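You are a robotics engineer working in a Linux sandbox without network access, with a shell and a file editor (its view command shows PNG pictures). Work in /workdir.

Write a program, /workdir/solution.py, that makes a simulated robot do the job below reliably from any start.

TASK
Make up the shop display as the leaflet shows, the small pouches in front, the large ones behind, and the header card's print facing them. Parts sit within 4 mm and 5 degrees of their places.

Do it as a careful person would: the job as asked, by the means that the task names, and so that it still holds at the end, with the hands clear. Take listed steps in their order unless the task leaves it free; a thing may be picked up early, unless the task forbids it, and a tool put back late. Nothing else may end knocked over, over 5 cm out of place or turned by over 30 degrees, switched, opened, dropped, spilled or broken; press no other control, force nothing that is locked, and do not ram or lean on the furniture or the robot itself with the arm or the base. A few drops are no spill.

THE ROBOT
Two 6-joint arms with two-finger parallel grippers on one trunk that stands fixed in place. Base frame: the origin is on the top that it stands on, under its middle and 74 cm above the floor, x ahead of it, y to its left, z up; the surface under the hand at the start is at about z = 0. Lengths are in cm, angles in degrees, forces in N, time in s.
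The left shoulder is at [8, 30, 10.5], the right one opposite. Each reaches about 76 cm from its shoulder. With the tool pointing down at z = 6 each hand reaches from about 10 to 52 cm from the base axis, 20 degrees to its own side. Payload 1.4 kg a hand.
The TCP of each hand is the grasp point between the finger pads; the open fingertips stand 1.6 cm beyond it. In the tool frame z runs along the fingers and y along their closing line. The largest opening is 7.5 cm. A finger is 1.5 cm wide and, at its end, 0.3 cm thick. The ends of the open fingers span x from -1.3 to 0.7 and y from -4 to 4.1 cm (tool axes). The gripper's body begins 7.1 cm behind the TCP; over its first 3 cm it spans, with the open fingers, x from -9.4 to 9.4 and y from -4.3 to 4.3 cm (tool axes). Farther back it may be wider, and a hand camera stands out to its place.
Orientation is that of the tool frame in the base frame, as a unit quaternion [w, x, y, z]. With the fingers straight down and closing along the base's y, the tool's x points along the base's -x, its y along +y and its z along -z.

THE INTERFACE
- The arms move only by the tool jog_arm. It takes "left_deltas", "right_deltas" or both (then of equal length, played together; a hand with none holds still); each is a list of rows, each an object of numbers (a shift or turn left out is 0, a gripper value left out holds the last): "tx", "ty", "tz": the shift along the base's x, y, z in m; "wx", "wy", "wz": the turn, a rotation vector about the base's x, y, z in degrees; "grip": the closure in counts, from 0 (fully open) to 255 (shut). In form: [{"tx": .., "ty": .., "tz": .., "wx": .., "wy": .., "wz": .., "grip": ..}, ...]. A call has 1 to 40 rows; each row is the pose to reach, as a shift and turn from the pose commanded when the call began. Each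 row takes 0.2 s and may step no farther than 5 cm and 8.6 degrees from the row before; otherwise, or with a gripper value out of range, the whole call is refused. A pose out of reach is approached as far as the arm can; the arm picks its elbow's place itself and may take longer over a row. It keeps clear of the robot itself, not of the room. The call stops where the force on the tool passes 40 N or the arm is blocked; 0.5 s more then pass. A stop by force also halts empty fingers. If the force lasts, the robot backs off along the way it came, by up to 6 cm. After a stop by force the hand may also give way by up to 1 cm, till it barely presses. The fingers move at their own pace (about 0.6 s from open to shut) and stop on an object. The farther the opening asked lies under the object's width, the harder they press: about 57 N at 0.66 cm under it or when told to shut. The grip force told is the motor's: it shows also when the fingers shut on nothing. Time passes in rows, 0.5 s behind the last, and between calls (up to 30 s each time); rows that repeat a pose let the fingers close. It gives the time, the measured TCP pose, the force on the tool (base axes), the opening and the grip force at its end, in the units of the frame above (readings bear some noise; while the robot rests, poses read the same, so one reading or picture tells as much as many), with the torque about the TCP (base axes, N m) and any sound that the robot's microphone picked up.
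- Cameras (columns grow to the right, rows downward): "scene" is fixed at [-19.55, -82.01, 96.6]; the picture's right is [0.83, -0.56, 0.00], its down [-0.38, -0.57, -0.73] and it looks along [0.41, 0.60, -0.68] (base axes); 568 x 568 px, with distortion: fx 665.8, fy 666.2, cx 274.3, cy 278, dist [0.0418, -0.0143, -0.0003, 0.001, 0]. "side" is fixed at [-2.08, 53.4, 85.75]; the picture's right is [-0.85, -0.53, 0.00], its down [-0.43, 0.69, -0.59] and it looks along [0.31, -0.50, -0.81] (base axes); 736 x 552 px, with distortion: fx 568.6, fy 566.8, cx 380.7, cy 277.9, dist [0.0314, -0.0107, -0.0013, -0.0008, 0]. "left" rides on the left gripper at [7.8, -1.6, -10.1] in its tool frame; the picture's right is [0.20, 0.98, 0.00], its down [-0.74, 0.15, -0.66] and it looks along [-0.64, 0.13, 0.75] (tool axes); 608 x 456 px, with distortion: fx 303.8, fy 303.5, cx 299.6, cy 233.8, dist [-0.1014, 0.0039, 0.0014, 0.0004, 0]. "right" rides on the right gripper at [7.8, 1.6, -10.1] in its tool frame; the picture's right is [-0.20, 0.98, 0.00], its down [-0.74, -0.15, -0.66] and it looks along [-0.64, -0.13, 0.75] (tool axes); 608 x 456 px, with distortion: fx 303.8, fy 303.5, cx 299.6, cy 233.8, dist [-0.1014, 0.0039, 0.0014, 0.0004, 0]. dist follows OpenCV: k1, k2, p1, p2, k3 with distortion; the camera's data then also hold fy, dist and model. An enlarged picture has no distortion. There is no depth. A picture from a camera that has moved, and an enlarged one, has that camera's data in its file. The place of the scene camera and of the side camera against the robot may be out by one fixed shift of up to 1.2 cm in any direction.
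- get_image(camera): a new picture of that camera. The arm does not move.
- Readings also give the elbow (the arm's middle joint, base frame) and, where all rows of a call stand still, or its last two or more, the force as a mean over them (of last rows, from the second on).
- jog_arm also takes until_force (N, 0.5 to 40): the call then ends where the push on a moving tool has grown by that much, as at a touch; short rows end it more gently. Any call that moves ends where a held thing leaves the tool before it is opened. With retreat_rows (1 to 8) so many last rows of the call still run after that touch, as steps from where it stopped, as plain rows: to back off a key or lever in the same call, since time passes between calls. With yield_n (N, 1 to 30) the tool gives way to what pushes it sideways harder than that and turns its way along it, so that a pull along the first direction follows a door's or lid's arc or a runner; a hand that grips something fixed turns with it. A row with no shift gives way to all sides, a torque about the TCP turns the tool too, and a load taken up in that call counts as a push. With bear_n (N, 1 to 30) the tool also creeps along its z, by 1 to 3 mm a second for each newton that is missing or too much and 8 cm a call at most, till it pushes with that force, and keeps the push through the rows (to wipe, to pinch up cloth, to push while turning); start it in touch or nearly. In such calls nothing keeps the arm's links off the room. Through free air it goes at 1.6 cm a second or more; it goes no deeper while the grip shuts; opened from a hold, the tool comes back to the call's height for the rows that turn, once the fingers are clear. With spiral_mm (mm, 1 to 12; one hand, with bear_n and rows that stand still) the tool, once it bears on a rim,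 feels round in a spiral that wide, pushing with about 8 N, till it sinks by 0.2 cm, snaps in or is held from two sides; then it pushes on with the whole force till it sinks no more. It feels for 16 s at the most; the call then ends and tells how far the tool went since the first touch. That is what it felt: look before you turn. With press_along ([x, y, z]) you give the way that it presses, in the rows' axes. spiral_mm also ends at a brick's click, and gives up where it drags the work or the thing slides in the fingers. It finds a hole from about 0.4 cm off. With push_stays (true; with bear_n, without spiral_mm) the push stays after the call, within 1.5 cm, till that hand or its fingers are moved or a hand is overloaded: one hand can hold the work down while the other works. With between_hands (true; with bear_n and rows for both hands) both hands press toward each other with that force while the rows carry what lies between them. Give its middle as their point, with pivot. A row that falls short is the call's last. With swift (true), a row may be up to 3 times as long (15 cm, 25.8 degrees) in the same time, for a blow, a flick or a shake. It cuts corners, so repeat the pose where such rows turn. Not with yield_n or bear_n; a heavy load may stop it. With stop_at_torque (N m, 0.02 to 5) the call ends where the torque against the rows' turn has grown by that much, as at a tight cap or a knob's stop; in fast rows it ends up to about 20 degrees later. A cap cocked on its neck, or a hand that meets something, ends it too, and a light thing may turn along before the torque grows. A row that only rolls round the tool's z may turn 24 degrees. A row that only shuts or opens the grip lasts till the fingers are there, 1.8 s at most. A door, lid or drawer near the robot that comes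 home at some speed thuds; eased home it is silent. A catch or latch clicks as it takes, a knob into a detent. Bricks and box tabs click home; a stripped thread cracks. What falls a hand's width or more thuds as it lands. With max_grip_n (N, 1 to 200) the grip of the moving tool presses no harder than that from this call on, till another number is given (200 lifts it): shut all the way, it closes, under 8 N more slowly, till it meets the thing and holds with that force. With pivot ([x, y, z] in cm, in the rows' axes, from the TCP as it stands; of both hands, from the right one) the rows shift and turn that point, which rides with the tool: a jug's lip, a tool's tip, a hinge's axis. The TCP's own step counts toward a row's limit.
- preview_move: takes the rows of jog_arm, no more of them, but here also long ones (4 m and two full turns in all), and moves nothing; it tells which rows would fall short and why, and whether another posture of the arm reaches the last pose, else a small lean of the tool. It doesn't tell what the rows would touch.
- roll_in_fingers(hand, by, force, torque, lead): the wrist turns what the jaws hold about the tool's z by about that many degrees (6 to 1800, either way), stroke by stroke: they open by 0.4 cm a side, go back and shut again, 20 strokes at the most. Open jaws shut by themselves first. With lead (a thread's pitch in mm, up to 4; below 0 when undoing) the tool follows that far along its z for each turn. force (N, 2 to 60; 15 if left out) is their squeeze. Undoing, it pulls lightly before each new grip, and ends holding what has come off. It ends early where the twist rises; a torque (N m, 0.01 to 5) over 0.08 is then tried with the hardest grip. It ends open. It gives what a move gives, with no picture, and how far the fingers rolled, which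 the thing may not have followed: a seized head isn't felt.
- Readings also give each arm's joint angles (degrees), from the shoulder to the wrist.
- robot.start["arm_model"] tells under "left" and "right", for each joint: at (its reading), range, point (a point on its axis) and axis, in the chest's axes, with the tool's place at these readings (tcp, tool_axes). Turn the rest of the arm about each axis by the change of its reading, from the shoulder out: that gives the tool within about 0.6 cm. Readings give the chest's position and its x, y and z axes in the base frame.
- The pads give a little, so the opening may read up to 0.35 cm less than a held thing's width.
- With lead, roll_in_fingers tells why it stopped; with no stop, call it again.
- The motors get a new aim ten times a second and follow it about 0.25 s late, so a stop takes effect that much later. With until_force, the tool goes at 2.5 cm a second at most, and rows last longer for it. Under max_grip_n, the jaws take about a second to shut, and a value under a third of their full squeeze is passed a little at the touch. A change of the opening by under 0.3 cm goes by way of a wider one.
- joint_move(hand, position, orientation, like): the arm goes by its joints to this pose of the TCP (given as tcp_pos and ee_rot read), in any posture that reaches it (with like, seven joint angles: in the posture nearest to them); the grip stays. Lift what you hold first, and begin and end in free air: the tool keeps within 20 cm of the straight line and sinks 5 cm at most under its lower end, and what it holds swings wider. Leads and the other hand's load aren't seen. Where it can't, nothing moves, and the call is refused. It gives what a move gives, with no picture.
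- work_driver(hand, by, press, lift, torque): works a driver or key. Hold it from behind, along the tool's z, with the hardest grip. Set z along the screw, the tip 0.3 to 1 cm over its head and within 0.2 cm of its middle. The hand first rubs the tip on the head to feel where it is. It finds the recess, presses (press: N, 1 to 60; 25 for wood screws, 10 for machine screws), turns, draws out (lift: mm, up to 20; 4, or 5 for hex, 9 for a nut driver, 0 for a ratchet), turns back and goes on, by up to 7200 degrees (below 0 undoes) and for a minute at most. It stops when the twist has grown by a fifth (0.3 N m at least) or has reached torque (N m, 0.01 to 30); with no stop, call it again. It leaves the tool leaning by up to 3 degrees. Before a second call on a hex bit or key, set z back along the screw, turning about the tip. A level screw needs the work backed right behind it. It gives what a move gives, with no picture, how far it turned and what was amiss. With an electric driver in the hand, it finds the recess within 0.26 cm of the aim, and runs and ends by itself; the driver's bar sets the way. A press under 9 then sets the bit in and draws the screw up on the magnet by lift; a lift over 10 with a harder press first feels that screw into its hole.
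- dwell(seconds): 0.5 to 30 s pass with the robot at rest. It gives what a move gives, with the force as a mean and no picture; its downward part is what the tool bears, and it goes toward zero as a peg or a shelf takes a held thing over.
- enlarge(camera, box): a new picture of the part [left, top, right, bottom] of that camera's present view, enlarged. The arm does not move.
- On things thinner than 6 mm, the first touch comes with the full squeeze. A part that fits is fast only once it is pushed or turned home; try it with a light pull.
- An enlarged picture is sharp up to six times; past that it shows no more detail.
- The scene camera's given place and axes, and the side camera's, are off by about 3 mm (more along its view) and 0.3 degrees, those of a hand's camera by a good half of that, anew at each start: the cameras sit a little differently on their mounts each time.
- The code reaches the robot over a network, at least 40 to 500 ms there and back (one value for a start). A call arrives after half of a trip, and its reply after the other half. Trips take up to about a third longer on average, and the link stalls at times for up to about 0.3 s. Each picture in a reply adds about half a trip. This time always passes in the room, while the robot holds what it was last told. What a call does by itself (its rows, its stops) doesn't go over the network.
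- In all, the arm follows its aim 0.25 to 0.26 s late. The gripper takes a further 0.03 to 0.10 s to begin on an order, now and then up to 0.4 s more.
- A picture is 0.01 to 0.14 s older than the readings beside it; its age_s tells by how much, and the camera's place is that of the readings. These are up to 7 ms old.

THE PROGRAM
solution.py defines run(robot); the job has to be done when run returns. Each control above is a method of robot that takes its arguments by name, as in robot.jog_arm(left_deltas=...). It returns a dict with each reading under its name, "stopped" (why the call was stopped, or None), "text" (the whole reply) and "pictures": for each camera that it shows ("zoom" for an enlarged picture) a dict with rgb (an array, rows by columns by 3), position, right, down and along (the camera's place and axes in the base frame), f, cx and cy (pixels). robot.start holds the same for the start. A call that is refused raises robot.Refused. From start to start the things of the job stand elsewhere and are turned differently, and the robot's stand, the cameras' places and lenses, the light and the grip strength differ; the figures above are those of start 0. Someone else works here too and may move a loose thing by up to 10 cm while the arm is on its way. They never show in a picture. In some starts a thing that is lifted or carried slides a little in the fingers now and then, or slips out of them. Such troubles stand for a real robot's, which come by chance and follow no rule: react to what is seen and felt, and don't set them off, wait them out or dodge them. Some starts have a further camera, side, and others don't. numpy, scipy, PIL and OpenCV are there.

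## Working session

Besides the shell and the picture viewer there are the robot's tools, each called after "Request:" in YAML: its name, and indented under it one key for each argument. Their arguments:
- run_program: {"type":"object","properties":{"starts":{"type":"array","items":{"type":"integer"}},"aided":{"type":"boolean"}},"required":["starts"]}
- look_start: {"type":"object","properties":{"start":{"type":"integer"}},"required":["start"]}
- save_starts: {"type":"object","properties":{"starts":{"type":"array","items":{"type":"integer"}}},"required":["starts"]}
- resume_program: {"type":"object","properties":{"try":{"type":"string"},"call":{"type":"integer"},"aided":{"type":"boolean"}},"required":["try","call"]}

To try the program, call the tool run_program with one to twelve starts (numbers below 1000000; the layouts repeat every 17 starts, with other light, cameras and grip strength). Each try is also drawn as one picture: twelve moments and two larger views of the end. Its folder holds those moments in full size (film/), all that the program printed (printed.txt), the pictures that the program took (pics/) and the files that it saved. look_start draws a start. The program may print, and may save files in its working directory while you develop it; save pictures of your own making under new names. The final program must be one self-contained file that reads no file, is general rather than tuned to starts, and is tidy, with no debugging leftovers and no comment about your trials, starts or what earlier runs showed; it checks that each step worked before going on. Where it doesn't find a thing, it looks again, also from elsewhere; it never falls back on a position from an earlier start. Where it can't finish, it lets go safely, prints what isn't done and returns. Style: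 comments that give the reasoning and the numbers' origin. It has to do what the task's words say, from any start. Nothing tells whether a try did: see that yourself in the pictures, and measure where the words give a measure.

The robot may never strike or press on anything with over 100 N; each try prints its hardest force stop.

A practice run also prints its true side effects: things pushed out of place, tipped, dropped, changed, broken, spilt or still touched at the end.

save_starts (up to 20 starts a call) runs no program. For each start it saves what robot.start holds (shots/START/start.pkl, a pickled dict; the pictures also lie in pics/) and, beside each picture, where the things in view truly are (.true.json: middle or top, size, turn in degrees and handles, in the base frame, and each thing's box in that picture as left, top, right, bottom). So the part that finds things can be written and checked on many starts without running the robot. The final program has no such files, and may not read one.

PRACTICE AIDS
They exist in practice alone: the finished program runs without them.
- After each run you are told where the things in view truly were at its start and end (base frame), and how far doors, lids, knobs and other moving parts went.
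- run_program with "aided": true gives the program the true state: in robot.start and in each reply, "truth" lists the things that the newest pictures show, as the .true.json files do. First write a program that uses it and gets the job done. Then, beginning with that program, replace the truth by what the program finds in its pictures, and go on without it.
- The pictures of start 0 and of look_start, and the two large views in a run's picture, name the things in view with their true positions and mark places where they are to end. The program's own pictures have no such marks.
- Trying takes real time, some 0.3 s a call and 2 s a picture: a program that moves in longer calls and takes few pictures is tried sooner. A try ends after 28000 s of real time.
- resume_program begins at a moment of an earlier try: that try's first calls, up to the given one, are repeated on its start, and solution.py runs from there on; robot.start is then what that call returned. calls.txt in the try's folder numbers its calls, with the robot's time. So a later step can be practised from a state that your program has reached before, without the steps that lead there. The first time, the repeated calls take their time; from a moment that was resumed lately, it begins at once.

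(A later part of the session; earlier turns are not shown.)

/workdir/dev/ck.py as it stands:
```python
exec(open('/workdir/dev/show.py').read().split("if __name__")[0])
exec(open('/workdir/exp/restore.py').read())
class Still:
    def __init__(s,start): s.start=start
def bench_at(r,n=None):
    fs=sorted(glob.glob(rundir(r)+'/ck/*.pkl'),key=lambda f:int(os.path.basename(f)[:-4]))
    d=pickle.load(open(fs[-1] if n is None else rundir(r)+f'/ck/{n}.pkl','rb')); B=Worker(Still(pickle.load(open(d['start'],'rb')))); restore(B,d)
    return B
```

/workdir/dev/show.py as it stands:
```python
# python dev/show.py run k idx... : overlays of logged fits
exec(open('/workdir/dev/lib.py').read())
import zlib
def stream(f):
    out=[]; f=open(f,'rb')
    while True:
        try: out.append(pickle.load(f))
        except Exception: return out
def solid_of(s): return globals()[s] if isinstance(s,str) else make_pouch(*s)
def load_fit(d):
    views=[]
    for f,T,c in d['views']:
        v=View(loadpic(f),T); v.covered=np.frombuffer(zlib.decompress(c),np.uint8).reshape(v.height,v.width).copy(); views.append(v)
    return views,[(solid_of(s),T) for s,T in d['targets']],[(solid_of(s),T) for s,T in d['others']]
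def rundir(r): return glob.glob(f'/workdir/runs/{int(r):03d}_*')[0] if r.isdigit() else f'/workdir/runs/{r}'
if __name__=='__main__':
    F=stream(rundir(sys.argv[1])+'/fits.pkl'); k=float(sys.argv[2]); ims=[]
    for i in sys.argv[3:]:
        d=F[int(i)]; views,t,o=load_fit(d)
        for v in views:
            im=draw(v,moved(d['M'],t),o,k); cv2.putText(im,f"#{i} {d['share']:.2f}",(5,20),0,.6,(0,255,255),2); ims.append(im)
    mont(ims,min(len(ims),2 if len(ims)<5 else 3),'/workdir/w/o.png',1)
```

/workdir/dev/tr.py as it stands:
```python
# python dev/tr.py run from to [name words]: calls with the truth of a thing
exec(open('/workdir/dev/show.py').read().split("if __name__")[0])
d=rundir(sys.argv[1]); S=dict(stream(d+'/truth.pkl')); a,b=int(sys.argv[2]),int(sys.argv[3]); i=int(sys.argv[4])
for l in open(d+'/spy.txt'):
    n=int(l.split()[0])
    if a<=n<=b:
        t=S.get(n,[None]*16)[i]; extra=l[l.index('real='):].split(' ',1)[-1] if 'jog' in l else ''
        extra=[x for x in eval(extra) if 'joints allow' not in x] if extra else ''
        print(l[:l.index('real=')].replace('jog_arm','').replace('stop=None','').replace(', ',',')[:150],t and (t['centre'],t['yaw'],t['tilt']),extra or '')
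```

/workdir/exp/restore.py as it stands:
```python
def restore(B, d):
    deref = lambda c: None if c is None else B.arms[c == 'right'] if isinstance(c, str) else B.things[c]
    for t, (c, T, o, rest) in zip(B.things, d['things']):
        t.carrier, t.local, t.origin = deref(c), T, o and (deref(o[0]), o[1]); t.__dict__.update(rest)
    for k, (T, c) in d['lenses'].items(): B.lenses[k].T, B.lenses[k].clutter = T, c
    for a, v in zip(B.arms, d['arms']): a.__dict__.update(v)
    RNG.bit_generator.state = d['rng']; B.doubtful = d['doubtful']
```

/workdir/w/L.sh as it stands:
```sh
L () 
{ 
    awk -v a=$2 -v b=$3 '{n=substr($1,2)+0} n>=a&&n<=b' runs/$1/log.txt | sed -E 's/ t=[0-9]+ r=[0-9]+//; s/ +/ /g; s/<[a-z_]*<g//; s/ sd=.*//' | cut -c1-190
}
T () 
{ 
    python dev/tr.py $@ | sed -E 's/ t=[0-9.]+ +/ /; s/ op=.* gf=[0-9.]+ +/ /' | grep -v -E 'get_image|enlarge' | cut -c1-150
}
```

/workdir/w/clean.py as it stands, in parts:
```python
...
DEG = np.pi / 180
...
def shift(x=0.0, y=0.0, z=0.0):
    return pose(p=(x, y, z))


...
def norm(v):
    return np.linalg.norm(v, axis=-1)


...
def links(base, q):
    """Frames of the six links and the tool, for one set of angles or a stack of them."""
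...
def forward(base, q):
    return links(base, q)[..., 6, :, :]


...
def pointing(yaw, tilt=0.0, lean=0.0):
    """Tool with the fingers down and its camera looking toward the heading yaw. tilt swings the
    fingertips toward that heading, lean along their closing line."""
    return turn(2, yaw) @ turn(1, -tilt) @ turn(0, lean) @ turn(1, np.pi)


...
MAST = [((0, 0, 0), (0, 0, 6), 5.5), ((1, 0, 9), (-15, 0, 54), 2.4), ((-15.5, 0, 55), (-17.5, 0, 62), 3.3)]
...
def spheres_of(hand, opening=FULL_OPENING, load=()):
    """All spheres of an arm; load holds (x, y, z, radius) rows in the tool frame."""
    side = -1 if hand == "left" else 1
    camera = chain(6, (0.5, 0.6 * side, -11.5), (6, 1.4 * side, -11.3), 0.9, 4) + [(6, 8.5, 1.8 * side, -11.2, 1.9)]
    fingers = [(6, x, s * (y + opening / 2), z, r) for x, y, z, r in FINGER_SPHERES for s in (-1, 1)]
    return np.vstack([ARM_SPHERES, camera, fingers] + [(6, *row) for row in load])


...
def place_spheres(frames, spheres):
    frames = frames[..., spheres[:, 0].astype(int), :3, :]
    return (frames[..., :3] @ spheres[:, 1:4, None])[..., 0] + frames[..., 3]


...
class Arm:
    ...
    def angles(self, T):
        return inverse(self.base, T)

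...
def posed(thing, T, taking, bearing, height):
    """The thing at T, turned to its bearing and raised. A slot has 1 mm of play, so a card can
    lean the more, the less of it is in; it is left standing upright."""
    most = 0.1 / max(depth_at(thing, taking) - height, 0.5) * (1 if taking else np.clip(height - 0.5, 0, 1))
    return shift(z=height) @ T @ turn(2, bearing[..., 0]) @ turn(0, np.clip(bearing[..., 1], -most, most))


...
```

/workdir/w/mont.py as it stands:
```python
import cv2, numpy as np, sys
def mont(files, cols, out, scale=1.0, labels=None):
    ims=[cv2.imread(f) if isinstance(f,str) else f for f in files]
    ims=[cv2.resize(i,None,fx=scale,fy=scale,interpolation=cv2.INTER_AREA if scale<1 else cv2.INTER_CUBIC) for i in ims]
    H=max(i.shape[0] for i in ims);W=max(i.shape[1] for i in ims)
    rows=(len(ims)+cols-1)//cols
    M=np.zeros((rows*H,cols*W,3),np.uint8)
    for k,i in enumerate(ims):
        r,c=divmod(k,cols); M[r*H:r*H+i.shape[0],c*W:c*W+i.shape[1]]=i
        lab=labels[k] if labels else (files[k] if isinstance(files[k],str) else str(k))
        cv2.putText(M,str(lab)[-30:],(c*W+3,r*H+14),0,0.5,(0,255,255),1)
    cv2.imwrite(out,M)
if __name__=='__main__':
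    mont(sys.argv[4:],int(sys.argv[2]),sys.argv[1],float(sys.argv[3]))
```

```bash
cd /workdir && . w/L.sh; L 023_start141 0 12 | grep -v register | cut -c1-170; echo ...; L 023_start141 88 135 | grep -v register | cut -c1-170; T 023_start141 78 95 6
```

```text
[0] > get_ready
[0] > locate_leaflet 
[4] > survey
[4] > overview
[8] ** TRUTH medium blue pouch [23.7, -11.0, 3.6] -> [32.6, -31.9, 4.5] yaw -90.0 -72.0 tilt 0 0
[8] ** TRUTH medium orange pouch [32.6, -31.9, 4.5] -> [31.7, -13.7, 4.5] yaw -72.0 -77.0 tilt 0 0
[8] ** TRUTH medium red pouch [31.7, -13.7, 4.5] -> [43.6, -30.9, 4.5] yaw -77.0 -111.0 tilt 0 0
[8] ** TRUTH medium green pouch [43.6, -30.9, 4.5] -> [41.2, -11.6, 4.5] yaw -111.0 -61.0 tilt 0 0
[8] ** TRUTH large blue pouch [41.2, -11.6, 4.5] -> [38.7, -22.2, 5.4] yaw -61.0 -87.0 tilt 0 0
[8] ** TRUTH large orange pouch [38.7, -22.2, 5.4] -> [55.7, -21.1, 5.4] yaw -87.0 -83.0 tilt 0 0
[8] > locate_leaflet 
[8] > locate_tray 
[10] > locate_rack 
[10] > locate_pouches 
[10] news 6
[10] > calibrate left
[12] ** TRUTH small green pouch [32.6, -31.9, 4.5] -> [23.7, -11.0, 3.6] yaw -72.0 -90.0 tilt 0 0
[12] ** TRUTH medium blue pouch [31.7, -13.7, 4.5] -> [32.6, -31.9, 4.5] yaw -77.0 -72.0 tilt 0 0
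[12] ** TRUTH medium orange pouch [43.6, -30.9, 4.5] -> [31.7, -13.7, 4.5] yaw -111.0 -77.0 tilt 0 0
[12] ** TRUTH medium red pouch [41.2, -11.6, 4.5] -> [43.6, -30.9, 4.5] yaw -61.0 -111.0 tilt 0 0
[12] ** TRUTH medium green pouch [38.7, -22.2, 5.4] -> [41.2, -11.6, 4.5] yaw -87.0 -61.0 tilt 0 0
[12] ** TRUTH large blue pouch [55.7, -21.1, 5.4] -> [38.7, -22.2, 5.4] yaw -83.0 -87.0 tilt 0 0
[12] fit#36 calibrate<g<survey TRAY views=1 share=0.56 worst=0.44 n=228 x=[-0. 0. 0. -0. -0. 0.01]
...
[88] STOPPED stopped in row 3 (left hand): the force on the tool passed its limit at 40 N (the readings are from after the stop); the commanded pose is now the measured o
[92] !! fetch Surprise('the left arm stopped in row 3 (left hand): the force on the tool passed its limit at 40 N (the readings are from after the stop); the commanded po
[92] > get_clear
[94] > give_way right 0.30
[95] > survey
[97] > overview
[101] > locate_leaflet 
[101] > locate_tray 
[103] > locate_rack 
[103] > locate_pouches 
[103] news 0
[103] > complete 
[105] > locate_pouches 
[105] CHECKPOINT 105
[105] === MOVE long divider 1
[105] > move long divider 1
[105] > plan long divider 1
[105] !! plan Trouble('no hand can bring the long divider 1 to its place') 
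[105] > get_clear
[107] > survey
[109] > overview
[113] > locate_leaflet 
[113] > locate_tray 
[115] > locate_rack 
[115] > locate_pouches 
[115] news 0
[115] > complete 
[115] CHECKPOINT 115
[115] === MOVE long divider 1
[115] > move long divider 1
[115] > plan long divider 1
[115] !! plan Trouble('no hand can bring the long divider 1 to its place') 
[115] > get_clear
[117] CHECKPOINT 117
[117] === MOVE long divider 1
[117] > move long divider 1
[117] > plan long divider 1
[117] !! plan Trouble('no hand can bring the long divider 1 to its place') 
[117] > get_clear
[119] CHECKPOINT 119
[119] === MOVE long divider 1
[119] > move long divider 1
[119] > plan long divider 1
[119] !! plan Trouble('no hand can bring the long divider 1 to its place') 
[119] > get_clear
[121] > survey
[123] > overview
[127] > locate_leaflet 
[127] > locate_tray 
[129] > locate_rack 
[129] > locate_pouches 
[129] news 0
[129] > complete 
[131] > locate_pouches 
[131] CHECKPOINT 131
[131] === MOVE long divider 1
[131] > move long divider 1
[131] > plan long divider 1
[131] !! plan Trouble('no hand can bring the long divider 1 to its place') 
[131] > get_clear
[133] CHECKPOINT 133
[133] === MOVE long divider 1
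[133] > move long divider 1
[133] > plan long divider 1
[133] !! plan Trouble('no hand can bring the long divider 1 to its place') 
[133] > let_go_safely
[135] CHECKPOINT 135
[135] OFFSETS ['inf', 'inf', 'inf', 'inf', 'inf', 'inf', 'inf', 'inf', 'inf', 'inf', 'inf', 'inf', 'inf', 'inf', 'inf', 'inf', 'inf', 'inf']
[135] END
79 right rows=8  tcp=[24.94,-5.04,16.55] F=[3.2,4.1,4.2] M=[-0.13,0.03,-0.02] ([34.7, 42.0, 9.0], -74.0, 5) 
80 left rows=3 180 tcp=[27.42,39.16,34.73] F=[0.8,0.7,0.5] M=[0.0,0.05,-0.01] ([34.7, 42.0, 9.0], -74.0, 5) 
81 left rows=20  tcp=[32.38,37.78,9.7] F=[3.2,2.2,1.4] M=[-0.08,0.02,-0.05] ([35.3, 42.2, 9.1], -74.0, 0) 
85 left rows=4  tcp=[34.6,38.73,8.83] F=[1.9,0.5,10.3] M=[0.69,-0.03,-0.04] ([36.0, 42.5, 9.0], -74.0, 6) 
86 left rows=3  tcp=[34.53,38.83,8.64] F=[-1.2,-0.6,12.6] M=[1.01,-0.04,-0.08] ([36.0, 42.5, 9.0], -74.0, 6) 
87 left rows=3  tcp=[34.56,38.86,8.64] F=[-0.3,-1.5,12.2] M=[1.11,-0.07,0.01] ([36.1, 42.5, 9.0], -74.0, 6) 
88 left rows=3  tcp=[33.44,38.39,5.94] F=[-0.6,0.0,0.5] M=[-0.01,-0.02,-0.01] stop=stopped in row 3 (left hand): the force on  ([35.9, 42.4, 9.0], -74
89 joint_move left rows=0  tcp=[33.45,38.39,5.95] F=[0.7,-0.6,-0.6] M=[0.0,0.03,-0.03] ([35.9, 42.4, 9.0], -74.0, 5) 
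90 left rows=1  tcp=[33.45,38.39,5.95] F=[-0.2,0.0,0.1] M=[0.05,-0.02,0.0] ([35.9, 42.4, 9.0], -74.0, 5) ['stops so far: 1, the hardest at 40 N']
91 left rows=3 180 tcp=[33.45,38.39,5.95] F=[-0.1,0.6,1.0] M=[0.01,-0.04,0.03] ([35.9, 42.4, 9.0], -74.0, 5) ['stops so far: 1, the hardest at 40 N']
92 left rows=3  tcp=[32.12,37.73,9.5] F=[4.3,2.2,1.0] M=[0.06,0.09,0.06] ([35.9, 42.4, 9.0], -74.0, 5) ['stops so far: 1, the hardest at 40 N']
93 left rows=1  tcp=[32.11,37.69,9.46] F=[-0.3,0.3,0.2] M=[0.01,-0.01,-0.03] ([35.9, 42.4, 9.0], -74.0, 5) ['stops so far: 1, the hardest at 40 N']
94 right rows=1  tcp=[24.93,-5.07,16.5] F=[0.4,0.0,0.5] M=[0.02,-0.03,-0.05] ([35.9, 42.4, 9.0], -74.0, 5) ['stops so far: 1, the hardest at 40 N']
95 left rows=4  tcp=[32.09,37.71,13.28] F=[0.5,-0.6,-0.9] M=[-0.01,-0.03,0.06] ([35.9, 42.4, 9.0], -74.0, 5) ['stops so far: 1, the hardest at 40 N']
```

View /workdir/runs/023_start141/film.png

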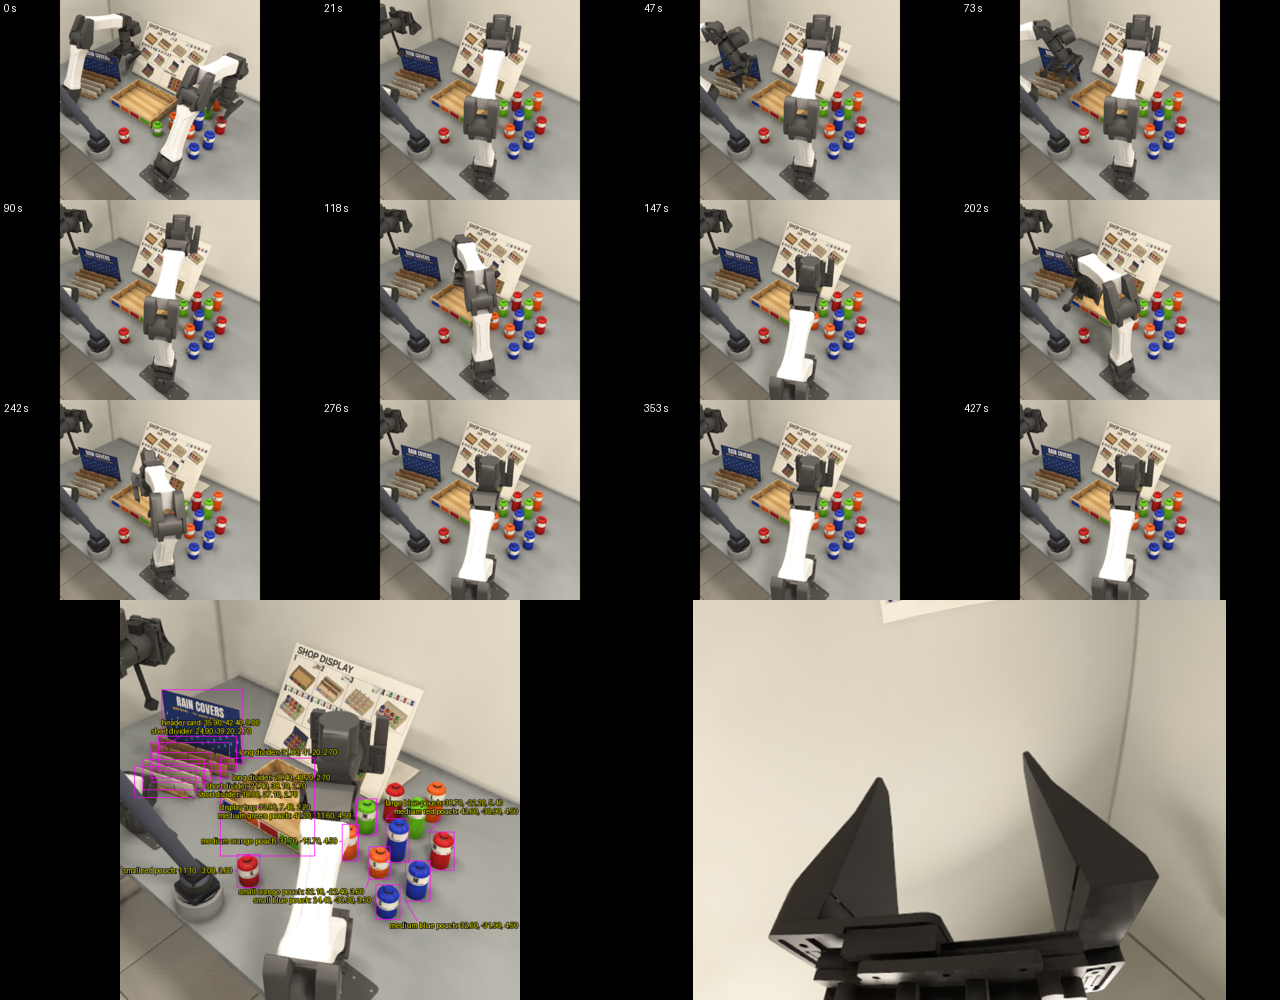

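```bash
cd /workdir && . w/L.sh; L 023_start138 322 400 | grep -v -E 'register|fit#' | cut -c1-170; grep -n 'out of reach' runs/023_start138/spy.txt | cut -c1-520
```

```text
[322] OFFSET short divider 3 0.02 [ 0.01 0. -0.01]
[322] CHECKPOINT 322
[322] === MOVE small blue pouch
[322] > move small blue pouch
[322] > plan small blue pouch
[322] > make_room small blue pouch Plan(3.2 left grip=[0. 0. 5.1] -10 + [165. 0.] [45. 0.] None)
[322] > give_way right 1.50
[323] > fetch small blue pouch Plan(3.2 left grip=[0. 0. 5.1] -10 + [165. 0.] [45. 0.] None)
[326] > glance
[328] news 0
[330] settle 0 [0.11 0.05 0.15 0.1 0.06 0.15] F [-0.2, -2.7, 1.8]
[337] !! fetch Trouble('the left arm fell short') 
[337] > get_clear
[339] > give_way right 0.30
[340] CHECKPOINT 340
[340] === MOVE small blue pouch
[340] > move small blue pouch
[340] > plan small blue pouch
[340] > make_room small blue pouch Plan(3.1 left grip=[0. 0. 5.1] -10 + [165. 0.] [45. 0.] None)
[340] > give_way right 1.50
[341] > fetch small blue pouch Plan(3.1 left grip=[0. 0. 5.1] -10 + [165. 0.] [45. 0.] None)
[343] > glance
[345] news 0
[347] settle 0 [0.02 0.08 0.24 0.01 0.09 0.23] F [0.0, -2.4, 0.7]
[353] !! fetch Trouble('the left arm fell short') 
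[353] > get_clear
[355] > give_way right 0.30
[356] CHECKPOINT 356
[356] === MOVE small blue pouch
[356] > move small blue pouch
[356] > plan small blue pouch
[356] > make_room small blue pouch Plan(3.7 left grip=[0. 0. 5.1] -10 + [165. 0.] [45. 0.] None)
[356] > give_way right 1.50
[357] > fetch small blue pouch Plan(3.7 left grip=[0. 0. 5.1] -10 + [165. 0.] [45. 0.] None)
[359] > glance
[361] news 0
[363] settle 0 [-0.05 -0.03 0.19 -0.06 -0.01 0.18] F [-0.2, 1.1, 0.9]
[369] !! fetch Trouble('the left arm fell short') 
[369] > get_clear
[371] > give_way right 0.30
[372] > survey
[374] > overview
[379] > locate_leaflet 
[379] > locate_tray 
[381] > locate_rack 
[381] > locate_pouches 
[381] news 0
[381] > complete 
[381] CHECKPOINT 381
[381] === MOVE small blue pouch
[381] > move small blue pouch
[381] > plan small blue pouch
[381] > make_room small blue pouch Plan(3.8 left grip=[0. 0. 5.1] -10 + [165. 0.] [45. 0.] None)
[381] > give_way right 1.50
[382] > fetch small blue pouch Plan(3.8 left grip=[0. 0. 5.1] -10 + [165. 0.] [45. 0.] None)
[386] > glance
[388] news 0
[391] settle 1 [ 0. 0.03 0.04 -0.01 0.02 0.04] F [-0.5, 0.4, 0.4]
[397] !! fetch Trouble('the left arm fell short') 
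[397] > get_clear
[399] > give_way right 0.30
[400] CHECKPOINT 400
[400] === MOVE small blue pouch
[400] > move small blue pouch
[400] > plan small blue pouch
[400] > make_room small blue pouch Plan(5.4 right grip=[0. 0. 5.1] 16 + [0. 0.] [135. 0.] [ 18. -12.])
[400] > give_way left 1.50
333:333 t=607.4 jog_arm left rows=3  tcp=[14.44, -17.56, 5.69] F=[-0.2, 3.1, 0.5] M=[-0.15, 0.07, -0.04] op=6.81 gf=0.1 stop=None real=0.9 ["left hand out of reach, approached as far as the arm can: row 1 (row 1: the arm would meet the robot's body; short by 0.5 cm and 1.0 degrees)", "left joints allow a turn about the tool's z of: [0.0, -10.0]"]
349:349 t=628.3 jog_arm left rows=3  tcp=[14.28, -17.45, 5.86] F=[-0.2, 0.3, 3.7] M=[-0.05, 0.0, -0.01] op=6.8 gf=0.0 stop=None real=0.8 ["left hand out of reach, approached as far as the arm can: row 1 (row 1: the arm would meet the robot's body; short by 0.4 cm and 0.0 degrees)", "left joints allow a turn about the tool's z of: [0.0, -10.0]"]
365:365 t=660.8 jog_arm left rows=3  tcp=[14.33, -17.56, 5.83] F=[0.3, 1.1, 2.1] M=[-0.05, 0.04, -0.03] op=6.8 gf=0.1 stop=None real=0.6 ["left hand out of reach, approached as far as the arm can: row 1 (row 1: the arm would meet the robot's body; short by 0.4 cm and 0.0 degrees)", "left joints allow a turn about the tool's z of: [0.0, -10.0]"]
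393:393 t=758.2 jog_arm left rows=3  tcp=[14.52, -17.45, 5.63] F=[0.2, 2.9, 1.8] M=[-0.1, 0.08, -0.02] op=6.83 gf=0.0 stop=None real=0.8 ["left hand out of reach, approached as far as the arm can: row 1 (row 1: the arm would meet the robot's body; short by 0.4 cm and 0.0 degrees)", "left joints allow a turn about the tool's z of: [0.0, -10.0]"]
```

```bash
cd /workdir && cat > dev/k1.py <<'EOF'
exec(open('/workdir/dev/ck.py').read())
B=bench_at('023_start138',322); a=B.arms[0]; th=B.pouches[0]
grip=shift(0,0,5.1)@pointing(0,-10*DEG); T=posed(th,th.standing,True,np.array([165,0])*DEG,0)@grip
q=a.angles(T); print(q/DEG, T[:3,3], forward(a.nominal,q-a.errors[:6])[:3,3])
S=spheres_of('left',6.8); P=place_spheres(links(a.nominal,q-a.errors[:6]),S)
def rod(A,Bq,r,name):
    A,Bq=np.array(A,float),np.array(Bq,float); u=np.clip((P-A)@(Bq-A)/((Bq-A)@(Bq-A)),0,1); d=norm(P-A-u[:,None]*(Bq-A))-r-S[:,4]; i=d.argmin(); print(name,round(d[i],2),S[i],P[i])
for m in MAST: rod(*m,'mast')
rod((6,-30,0),(6,-30,10.5),5,'other foot'); rod((0,0,0),(0,0,7),5.7,'trunk')
print(B.arms[1].reading/DEG)
EOF
python dev/k1.py; grep -h 'out of reach' runs/02[0-3]_start*/spy.txt | grep -o 'tcp=[^]]*]\|(row[^)]*)' | paste - - | cut -c1-150 | uniq | head -40
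```

```text
[-87.508  47.815 -34.513  73.551   9.065 107.708] [ 13.8 -19.9   5.1] [ 14.905 -17.698   5.135]
mast 7.1 [ 6.  -8.7 -4.7 -6.9  1.3] [  6.343 -11.393  10.82 ]
mast 6.33 [ 2.   5.  -2.   6.   3.5] [ 5.298  2.105 32.887]
mast 23.63 [ 2.   5.  -2.   6.   3.5] [ 5.298  2.105 32.887]
other foot 2.65 [ 6.  -6.   4.7 -6.2  1.3] [  7.27  -21.139  10.272]
trunk 6.59 [ 6.  -8.7 -4.7 -6.9  1.3] [  6.343 -11.393  10.82 ]
[ 49.601 -27.652  34.685  40.353  17.069 -36.029]
tcp=[32.32, -6.84, 17.1]	(row 13: the arm would meet the other arm; short by 0.4 cm and 1.0 degrees)
tcp=[32.29, -6.81, 17.31]	(row 2: the arm would meet the other arm; short by 1.0 cm and 2.0 degrees)
tcp=[32.24, -6.63, 17.66]	(row 3: the arm would meet the other arm; short by 0.6 cm and 1.0 degrees)
tcp=[32.12, -6.53, 17.8]	(row 2: the arm would meet the other arm; short by 0.7 cm and 1.0 degrees)
tcp=[32.05, -6.48, 17.81]	(row 1: the arm would meet the other arm; short by 0.9 cm and 1.0 degrees)
tcp=[32.0, -6.44, 17.71]	(row 1: the arm would meet the other arm; short by 0.9 cm and 1.0 degrees)
tcp=[31.94, -6.39, 17.76]	(row 1: the arm would meet the other arm; short by 0.7 cm and 1.0 degrees)
tcp=[7.75, 2.69, 6.44]	(row 3: the arm would meet the robot's body; short by 0.8 cm and 0.0 degrees)
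tcp=[7.71, 2.65, 6.46]	(row 3: the arm would meet the robot's body; short by 0.7 cm and 0.0 degrees)
tcp=[14.44, -17.56, 5.69]	(row 1: the arm would meet the robot's body; short by 0.5 cm and 1.0 degrees)
tcp=[14.28, -17.45, 5.86]	(row 1: the arm would meet the robot's body; short by 0.4 cm and 0.0 degrees)
tcp=[14.33, -17.56, 5.83]	(row 1: the arm would meet the robot's body; short by 0.4 cm and 0.0 degrees)
tcp=[14.52, -17.45, 5.63]	(row 1: the arm would meet the robot's body; short by 0.4 cm and 0.0 degrees)
```

```bash
cd /workdir && . w/L.sh; L 023_start140 752 835 | grep -v -E 'register|settle|locate_|overview|give_way' | awk '/fitted<measure/{c++; if(c>3) next} !/fitted<measure/{c=0} {print}' | cut -c1-150 | head -90
```

```text
[752] PRACTICE DROP at [56.67 0.21 32.85]
[755] !! bring Surprise('practice drop') 
[755] > get_clear
[758] > survey
[767] news 0
[767] > complete 
[767] CHECKPOINT 767
[767] === MOVE large red pouch
[767] > move large red pouch
[767] > plan large red pouch
[767] > make_room large red pouch Plan(10.5 right grip=[0. 0. 8.7] -42 + [180. 0.] [315. 0.] [20. 6.])
[767] > fetch large red pouch Plan(10.5 right grip=[0. 0. 8.7] -42 + [180. 0.] [315. 0.] [20. 6.])
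[770] > glance
[772] news 0
[773] fit#644 sight (7.1, 6) views=1 share=0.38 worst=0.30 n=18 x=[ 0.01 -0.38 -0.04 -0.88 0.88 -1.19]
[773] fit#645 sight (8.9, 6) views=1 share=0.62 worst=0.59 n=35 x=[-0.47 -0.91 -0.19 7.4 -7.46 0.5 ]
[773] fit#646 sight (10.7, 6) views=1 share=1.00 worst=0.90 n=37 x=[-0.08 -0.48 -0.03 0.03 -0.03 -0.85]
[779] > bring large red pouch Plan(10.5 right grip=[0. 0. 8.7] -42 + [180. 0.] [315. 0.] [20. 6.])
[782] > stand large red pouch Plan(10.5 right grip=[0. 0. 8.7] -42 + [180. 0.] [315. 0.] [20. 6.])
[783] fit#647 fitted<measure<measure (10.7, 6) views=1 share=0.47 worst=0.44 n=9 x=[-0.08 0.08 0.05 -0. -0. -0. ]
[783] fit#648 fitted<measure<measure (10.7, 6) views=1 share=0.95 worst=0.73 n=19 x=[-0.01 0.02 0.48 -0.07 -0.07 -0. ]
[783] fit#649 fitted<measure<measure (10.7, 6) views=1 share=0.21 worst=0.25 n=7 x=[-0.48 0.47 0.16 -0.28 -0.28 -0. ]
[783] MEASURED large red pouch False [0. 0. 0. 0. 0. 0.]
[783] !! stand Trouble("the large red pouch isn't seen in the fingers") 
[783] > get_clear
[786] CHECKPOINT 786
[786] === MOVE large red pouch
[786] > move large red pouch
[786] > plan large red pouch
[786] > make_room large red pouch Plan(2.2 right grip=[0. 0. 8.7] -42 + [0. 0.] [180. 0.] [26. -6.])
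[786] > bring large red pouch Plan(2.2 right grip=[0. 0. 8.7] -42 + [0. 0.] [180. 0.] [26. -6.])
[790] > stand large red pouch Plan(2.2 right grip=[0. 0. 8.7] -42 + [0. 0.] [180. 0.] [26. -6.])
[791] fit#659 fitted<measure<measure (10.7, 6) views=1 share=0.53 worst=0.46 n=10 x=[-0.04 0.01 0.01 -0. 0. 0. ]
[791] fit#660 fitted<measure<measure (10.7, 6) views=1 share=0.95 worst=0.75 n=20 x=[ 0. -0. 0.49 -0. 0.17 -0. ]
[791] fit#661 fitted<measure<measure (10.7, 6) views=1 share=0.32 worst=0.35 n=11 x=[ 0.79 0. -0.12 -0. 1.26 -0. ]
[791] MEASURED large red pouch False [0. 0. 0. 0. 0. 0.]
[791] !! stand Trouble("the large red pouch isn't seen in the fingers") 
[791] > get_clear
[794] > survey
[801] news 0
[801] > complete 
[801] CHECKPOINT 801
[801] === MOVE large red pouch
[801] > move large red pouch
[801] > plan large red pouch
[801] > make_room large red pouch Plan(2.3 right grip=[0. 0. 8.7] -42 + [0. 0.] [315. 0.] [14. 0.])
[801] > bring large red pouch Plan(2.3 right grip=[0. 0. 8.7] -42 + [0. 0.] [315. 0.] [14. 0.])
[804] > stand large red pouch Plan(2.3 right grip=[0. 0. 8.7] -42 + [0. 0.] [315. 0.] [14. 0.])
[805] fit#693 fitted<measure<measure (10.7, 6) views=1 share=0.50 worst=0.46 n=10 x=[-0.09 0.09 0.05 -0. -0. -0. ]
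[805] fit#694 fitted<measure<measure (10.7, 6) views=1 share=0.95 worst=0.73 n=19 x=[ 0. 0.01 0.48 -0.06 -0.06 -0. ]
[805] fit#695 fitted<measure<measure (10.7, 6) views=1 share=0.27 worst=0.30 n=9 x=[-0.55 0.54 -0.05 -0.41 -0.41 -0. ]
[805] MEASURED large red pouch False [0. 0. 0. 0. 0. 0.]
[805] !! stand Trouble("the large red pouch isn't seen in the fingers") 
[805] > get_clear
[808] CHECKPOINT 808
[808] === MOVE large red pouch
[808] > move large red pouch
[808] > plan large red pouch
[808] > make_room large red pouch Plan(2.3 right grip=[0. 0. 8.7] -42 + [0. 0.] [165. 0.] [26. -6.])
[808] > bring large red pouch Plan(2.3 right grip=[0. 0. 8.7] -42 + [0. 0.] [165. 0.] [26. -6.])
[812] > stand large red pouch Plan(2.3 right grip=[0. 0. 8.7] -42 + [0. 0.] [165. 0.] [26. -6.])
[813] fit#705 fitted<measure<measure (10.7, 6) views=1 share=0.47 worst=0.45 n=9 x=[ 0.08 -0.03 0.03 0. 0. -0. ]
[813] fit#706 fitted<measure<measure (10.7, 6) views=1 share=1.00 worst=0.74 n=18 x=[-0.06 0. 0.5 -0.03 -0.11 0. ]
[813] fit#707 fitted<measure<measure (10.7, 6) views=1 share=0.26 worst=0.30 n=9 x=[ 0.59 -0.16 0.12 0.04 0.15 -0. ]
[813] MEASURED large red pouch True [ 0.29 0.02 -0.43 0. 14.68 0. ]
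[817] fit#717 fitted<measure<measure (10.7, 6) views=1 share=1.00 worst=0.77 n=21 x=[-0. -0.02 0.02 0.01 0.01 -0. ]
[817] fit#718 fitted<measure<measure (10.7, 6) views=1 share=0.95 worst=0.74 n=19 x=[ 0.02 -0.03 0.11 0.06 0.2 -0. ]
[817] MEASURED large red pouch True [ 0.01 0. -0.01 0. -0.01 0. ]
[821] fit#719 fitted<measure<measure (10.7, 6) views=1 share=1.00 worst=0.77 n=21 x=[-0. -0.02 0.01 0.01 0.01 -0. ]
[821] fit#720 fitted<measure<measure (10.7, 6) views=1 share=0.95 worst=0.75 n=20 x=[ 0.02 -0.02 0.08 0.08 0.29 -0. ]
[821] MEASURED large red pouch True [ 0.01 0. -0.01 0. -0.01 0. ]
[822] > let_go large red pouch 
[825] CHECKPOINT 825
[825] === MOVE large red pouch
[825] > move large red pouch
[825] > plan large red pouch
[825] > make_room large red pouch Plan(0.6 left grip=[0. 0. 8.7] 0 + [240. 0.] [30. 0.] None)
[827] > fetch large red pouch Plan(0.6 left grip=[0. 0. 8.7] 0 + [240. 0.] [30. 0.] None)
[829] > glance
[831] news 22
[831] !! glance Surprise('something has been moved') 
[831] > get_clear
[833] > survey
```

```bash
cd /workdir && . w/L.sh; L 023_start144 398 425 | grep -v -E 'register|locate_|overview|give_way' | cut -c1-170 | head -30; echo; L 023_start143 52 70 | grep -v -E 'register|locate_|overview|give_way' | awk '/fitted<measure/{c++; if(c>3) next} !/fitted<measure/{c=0} {print}'| cut -c1-170 | head -30; echo; L 023_start143 250 290 | grep -v -E 'register|locate_|overview|give_way|fit#' | cut -c1-170 | head -50
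```

```text
[399] fit#330 fitted<follow_up<views_of_tray TRAY views=1 share=0.73 worst=0.69 n=714 x=[-0.02 -0.01 -0.1 0.35 -0.02 -0.06]
[399] fit#331 inspect<confirm<move (7.1, 5) views=1 share=0.85 worst=0.76 n=44 x=[-0.03 0.05 0. -0. -0. -0. ]
[399] fit#332 inspect<confirm<move (7.1, 5) views=1 share=0.85 worst=0.76 n=44 x=[-0.03 0.06 0.03 -0. -0.08 -0. ]
[399] OFFSET small orange pouch 0.15 [-0.02 0.15 -0. ]
[399] CHECKPOINT 399
[399] === MOVE small red pouch
[399] > move small red pouch
[399] > plan small red pouch
[399] > make_room small red pouch Plan(2.1 right grip=[0. 0. 5.1] 0 + [0. 0.] [45. 0.] None)
[399] > fetch small red pouch Plan(2.1 right grip=[0. 0. 5.1] 0 + [0. 0.] [45. 0.] None)
[401] > glance
[403] news 0
[404] fit#333 sight (7.1, 6) views=1 share=0.94 worst=0.87 n=47 x=[-0.38 0.03 -0.02 -0.02 -0. 0. ]
[404] fit#334 sight (8.9, 6) views=1 share=0.25 worst=0.23 n=13 x=[ 0.92 -0.18 0.06 0.02 0.01 0. ]
[404] fit#335 sight (10.7, 6) views=1 share=0.21 worst=0.17 n=11 x=[-0.14 0.15 0.01 -0.01 0.01 0. ]
[405] ** TRUTH small red pouch [23.6, -18.0, 3.6] -> [17.3, -18.4, 3.6] yaw -110.0 -115.0 tilt 0 0
[405] settle 0 [ 0.1 -0.09 -0.01 0.08 -0.1 -0.01] F [-0.5, -1.1, 1.8]
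[407] settle 1 [-0.07 -0.08 -0.16 -0.04 -0.06 -0.16] F [-0.2, -1.2, -0.3]
[407] settle 0 [-0.07 -0.08 -0.16 -0.04 -0.06 -0.16] F [-0.2, -1.2, -0.3]
[410] !! fetch Surprise('the fingers missed the small red pouch') 
[410] > get_clear
[413] > survey
[421] news 0
[421] > complete 
[421] CHECKPOINT 421
[421] === MOVE small red pouch
[421] > move small red pouch
[421] > plan small red pouch
[421] > make_room small red pouch Plan(2.1 right grip=[0. 0. 5.1] 0 + [30. 0.] [135. 0.] None)
[421] > fetch small red pouch Plan(2.1 right grip=[0. 0. 5.1] 0 + [30. 0.] [135. 0.] None)

[52] fit#82 fitted<follow_up<sight RACK views=1 share=0.68 worst=0.55 n=307 x=[-0.02 0.04 0.21 0.14 -0. 0.14]
[52] fit#83 fitted<leaning<follow_up HEADER views=1 share=1.00 worst=0.71 n=103 x=[ 0.07 0.05 0. -1.48 -1.15 -0.02]
[52] fit#84 fitted<leaning<follow_up HEADER views=1 share=1.00 worst=0.71 n=103 x=[ 0.06 0.04 0. 2.01 1.56 -0.01]
[52] fit#85 fitted<leaning<follow_up HEADER views=1 share=1.00 worst=0.71 n=103 x=[0.04 0.02 0. 5.48 4.25 0.01]
[52] fit#86 fitted<follow_up<sight RACK views=1 share=0.75 worst=0.58 n=415 x=[ 0. -0. 0.01 0. -0.05 -0.02]
[52] fit#87 sight LONG views=1 share=0.80 worst=0.43 n=45 x=[ 0.01 0.01 0. 0.05 0.04 -0.02]
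[53] settle 0 [-0.05 -0.1 0.26 -0.08 -0.09 0.25] F [-11.0, -0.4, -3.5]
[54] settle 0 [ 0.03 -0.1 0.16 0.02 -0.09 0.16] F [-6.3, -0.1, -1.2]
[54] settle 0 [ 0.03 -0.1 0.16 0.02 -0.09 0.16] F [-6.3, -0.1, -1.2]
[57] > bring long divider 1 Plan(4.7 left grip=[9.5 0. 3.5] -24 - [0. 3.] [180. 0.] None)
[60] fit#88 fitted<follow_up<views_of_tray TRAY views=1 share=0.84 worst=0.79 n=280 x=[ 0.03 0.06 0.01 -0.02 0.04 0. ]
[63] fit#92 fitted<measure<measure LONG views=4 share=0.23 worst=0.22 n=89 x=[-0.05 0.08 0.01 0.09 0.12 0.14]
[63] fit#93 fitted<measure<measure LONG views=4 share=0.91 worst=0.78 n=383 x=[ 0.02 -0.03 -0.29 6.22 5.65 0.05]
[63] MEASURED long divider 1 True [ 0.09 -0. 0.28 -0.08 8.41 0.04]
[63] !! bring Trouble('the long divider 1 has turned in the fingers') 
[63] > get_clear
[66] CHECKPOINT 66
[66] === MOVE long divider 1
[66] > move long divider 1
[66] > plan long divider 1
[66] > make_room long divider 1 Plan(0.0 left grip=[ 9.58 -0. 3.78] -32 - [0. 0.] [180. 0.] None)
[67] > bring long divider 1 Plan(0.0 left grip=[ 9.58 -0. 3.78] -32 - [0. 0.] [180. 0.] None)
[69] fit#94 fitted<follow_up<views_of_tray TRAY views=1 share=0.73 worst=0.56 n=241 x=[ 0. 0.05 0.02 0.04 -0.02 -0. ]

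[253] settle 3 [ 0.04 -0.02 -0.09 0.03 -0.01 -0.12] F [0.2, -0.2, -0.9]
[256] settle 2 [ 0.31 -0.13 0.34 0.31 -0.11 0.21] F [-0.7, 0.4, 2.1]
[260] settle 3 [ 0.3 0.04 0.4 0.36 -0.01 0.11] F [0.7, 0.0, 3.2]
[261] settle 1 [0.28 0.05 0.38 0.34 0. 0.09] F [1.9, -2.1, 5.2]
[264] settle 2 [0.54 0.12 1.36 0.54 0.13 0.95] F [-2.0, 0.4, 11.3]
[265] settle 1 [0.53 0.15 1.31 0.59 0.08 0.92] F [-2.6, 1.1, 11.8]
[266] settle 1 [0.55 0.12 1.34 0.63 0.04 0.9 ] F [-2.0, 0.4, 11.8]
[266] !! insert Trouble("the short divider 2 doesn't go in") 
[266] > get_clear
[269] CHECKPOINT 269
[269] === MOVE short divider 2
[269] > move short divider 2
[269] > plan short divider 2
[269] > make_room short divider 2 Plan(0.0 left grip=[6.24 0.03 3.58] -26 - [0. 0.] [180. 0.] None)
[270] > bring short divider 2 Plan(0.0 left grip=[6.24 0.03 3.58] -26 - [0. 0.] [180. 0.] None)
[275] MEASURED short divider 2 True [ 0.03 -0. -0. -0.06 3.2 0. ]
[276] > insert short divider 2 Plan(0.0 left grip=[6.24 0.03 3.58] -26 - [0. 0.] [180. 0.] None)
[280] MEASURED short divider 2 True [-0.01 -0. 0.01 0.01 0.1 0.05]
[281] settle 0 [-0.02 -0.05 0.05 -0.02 -0.06 0.09] F [0.2, -1.2, 0.7]
[285] MEASURED short divider 2 True [-0.01 -0. -0. 0. 0.03 0.02]
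[287] settle 1 [ 0.02 -0.03 -0.15 -0.01 -0. -0.07] F [0.4, -1.4, 0.6]
[288] settle 0 [ 0.03 -0.03 0.09 0. 0. 0.14] F [-0.3, -1.1, 1.8]
```

```bash
cd /workdir && . w/L.sh; L 023_start139 505 545 | grep -v -E 'register|overview|give_way' | cut -c1-170 | head -50; ls runs/023_start139/my | awk -F_ '$1>=510 && $1<=540' | tr '\n' ' '; ls runs/023_start142/my | awk -F_ '$1>=235 && $1<=262' | tr '\n' ' '
```

```text
[506] > bring medium orange pouch Plan(0.3 left grip=[0. 0. 6.9] 0 + [195. 0.] [45. 0.] None)
[507] PRACTICE DROP at [40.35 6.2 22.64]
[510] !! bring Surprise('practice drop') 
[510] > get_clear
[513] > survey
[520] > locate_leaflet 
[520] > locate_tray 
[522] > locate_rack 
[522] > locate_pouches 
[522] news 0
[522] > complete 
[522] CHECKPOINT 522
[522] === MOVE medium orange pouch
[522] > move medium orange pouch
[522] > plan medium orange pouch
[522] !! plan Trouble('no hand can bring the medium orange pouch to its place') 
[522] > get_clear
[524] CHECKPOINT 524
[524] === MOVE medium orange pouch
[524] > move medium orange pouch
[524] > plan medium orange pouch
[524] !! plan Trouble('no hand can bring the medium orange pouch to its place') 
[524] > get_clear
[526] > survey
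[527] ** TRUTH medium blue pouch [21.6, 15.9, 4.2] -> [41.4, 11.2, 5.1] yaw 40.0 -24.0 tilt 0 0
[527] ** TRUTH medium orange pouch [41.4, 11.2, 5.1] -> [43.1, 5.9, 5.7] yaw -24.0 -43.0 tilt 0 56
[527] ** TRUTH medium red pouch [43.1, 5.9, 5.7] -> [47.9, -28.0, 4.5] yaw -43.0 -29.0 tilt 56 0
[527] ** TRUTH medium green pouch [47.9, -28.0, 4.5] -> [39.2, -8.3, 4.5] yaw -29.0 -88.0 tilt 0 0
[527] ** TRUTH large blue pouch [39.2, -8.3, 4.5] -> [39.2, -15.5, 5.4] yaw -88.0 128.0 tilt 0 0
[527] ** TRUTH large orange pouch [39.2, -15.5, 5.4] -> [60.8, -17.2, 5.4] yaw 128.0 -127.0 tilt 0 0
[532] > locate_leaflet 
[532] > locate_tray 
[533] ** TRUTH small green pouch [28.0, 16.6, 4.2] -> [21.6, 15.9, 4.2] yaw -70.0 40.0 tilt 0 0
[534] ** TRUTH small red pouch [21.6, 15.9, 4.2] -> [28.0, 16.6, 4.2] yaw 40.0 -70.0 tilt 0 0
[534] > locate_rack 
[534] > locate_pouches 
[534] news 0
[534] > complete 
[534] CHECKPOINT 534
[534] === MOVE medium orange pouch
[534] > move medium orange pouch
[534] > plan medium orange pouch
[534] > make_room medium orange pouch Plan(16.5 left grip=[0. 0. 6.9] -58 + [180. 0.] [180. 0.] [ 32. -12.])
[534] > fetch medium orange pouch Plan(16.5 left grip=[0. 0. 6.9] -58 + [180. 0.] [180. 0.] [ 32. -12.])
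[536] > glance
[538] news 0
[539] ** TRUTH small green pouch [41.4, 11.2, 5.1] -> [21.6, 15.9, 4.2] yaw -24.0 40.0 tilt 0 0
[539] ** TRUTH medium blue pouch [43.1, 5.9, 5.7] -> [41.4, 11.2, 5.1] yaw -43.0 -24.0 tilt 56 0
[539] ** TRUTH medium orange pouch [47.9, -28.0, 4.5] -> [43.1, 5.9, 5.7] yaw -29.0 -43.0 tilt 0 56
[539] ** TRUTH medium red pouch [39.2, -8.3, 4.5] -> [47.9, -28.0, 4.5] yaw -88.0 -29.0 tilt 0 0
0514_left.json 0514_left.png 0515_right.json 0515_right.png 0519_scene.json 0519_scene.png 0520_side.json 0520_side.png 0521_zoom.json 0521_zoom.png 0522_zoom.json 0522_zoom.png 0527_left.json 0527_left.png 0528_right.json 0528_right.png 0531_scene.json 0531_scene.png 0532_side.json 0532_side.png 0533_zoom.json 0533_zoom.png 0534_zoom.json 0534_zoom.png 0537_scene.json 0537_scene.png 0538_side.json 0538_side.png 0539_left.json 0539_left.png 0239_left.json 0239_left.png 0240_right.json 0240_right.png 0243_scene.json 0243_scene.png 0244_side.json 0244_side.png 0245_zoom.json 0245_zoom.png 0246_zoom.json 0246_zoom.png 0247_zoom.json 0247_zoom.png 0248_zoom.json 0248_zoom.png 0252_scene.json 0252_scene.png 0253_side.json 0253_side.png 0254_left.json 0254_left.png 
```

```bash
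cd /workdir && python w/mont.py w/o.png 2 1 runs/023_start139/my/0522_zoom.png runs/023_start139/my/0539_left.png runs/023_start142/my/0248_zoom.png runs/023_start142/my/0254_left.png
```

```text
(no output)
```

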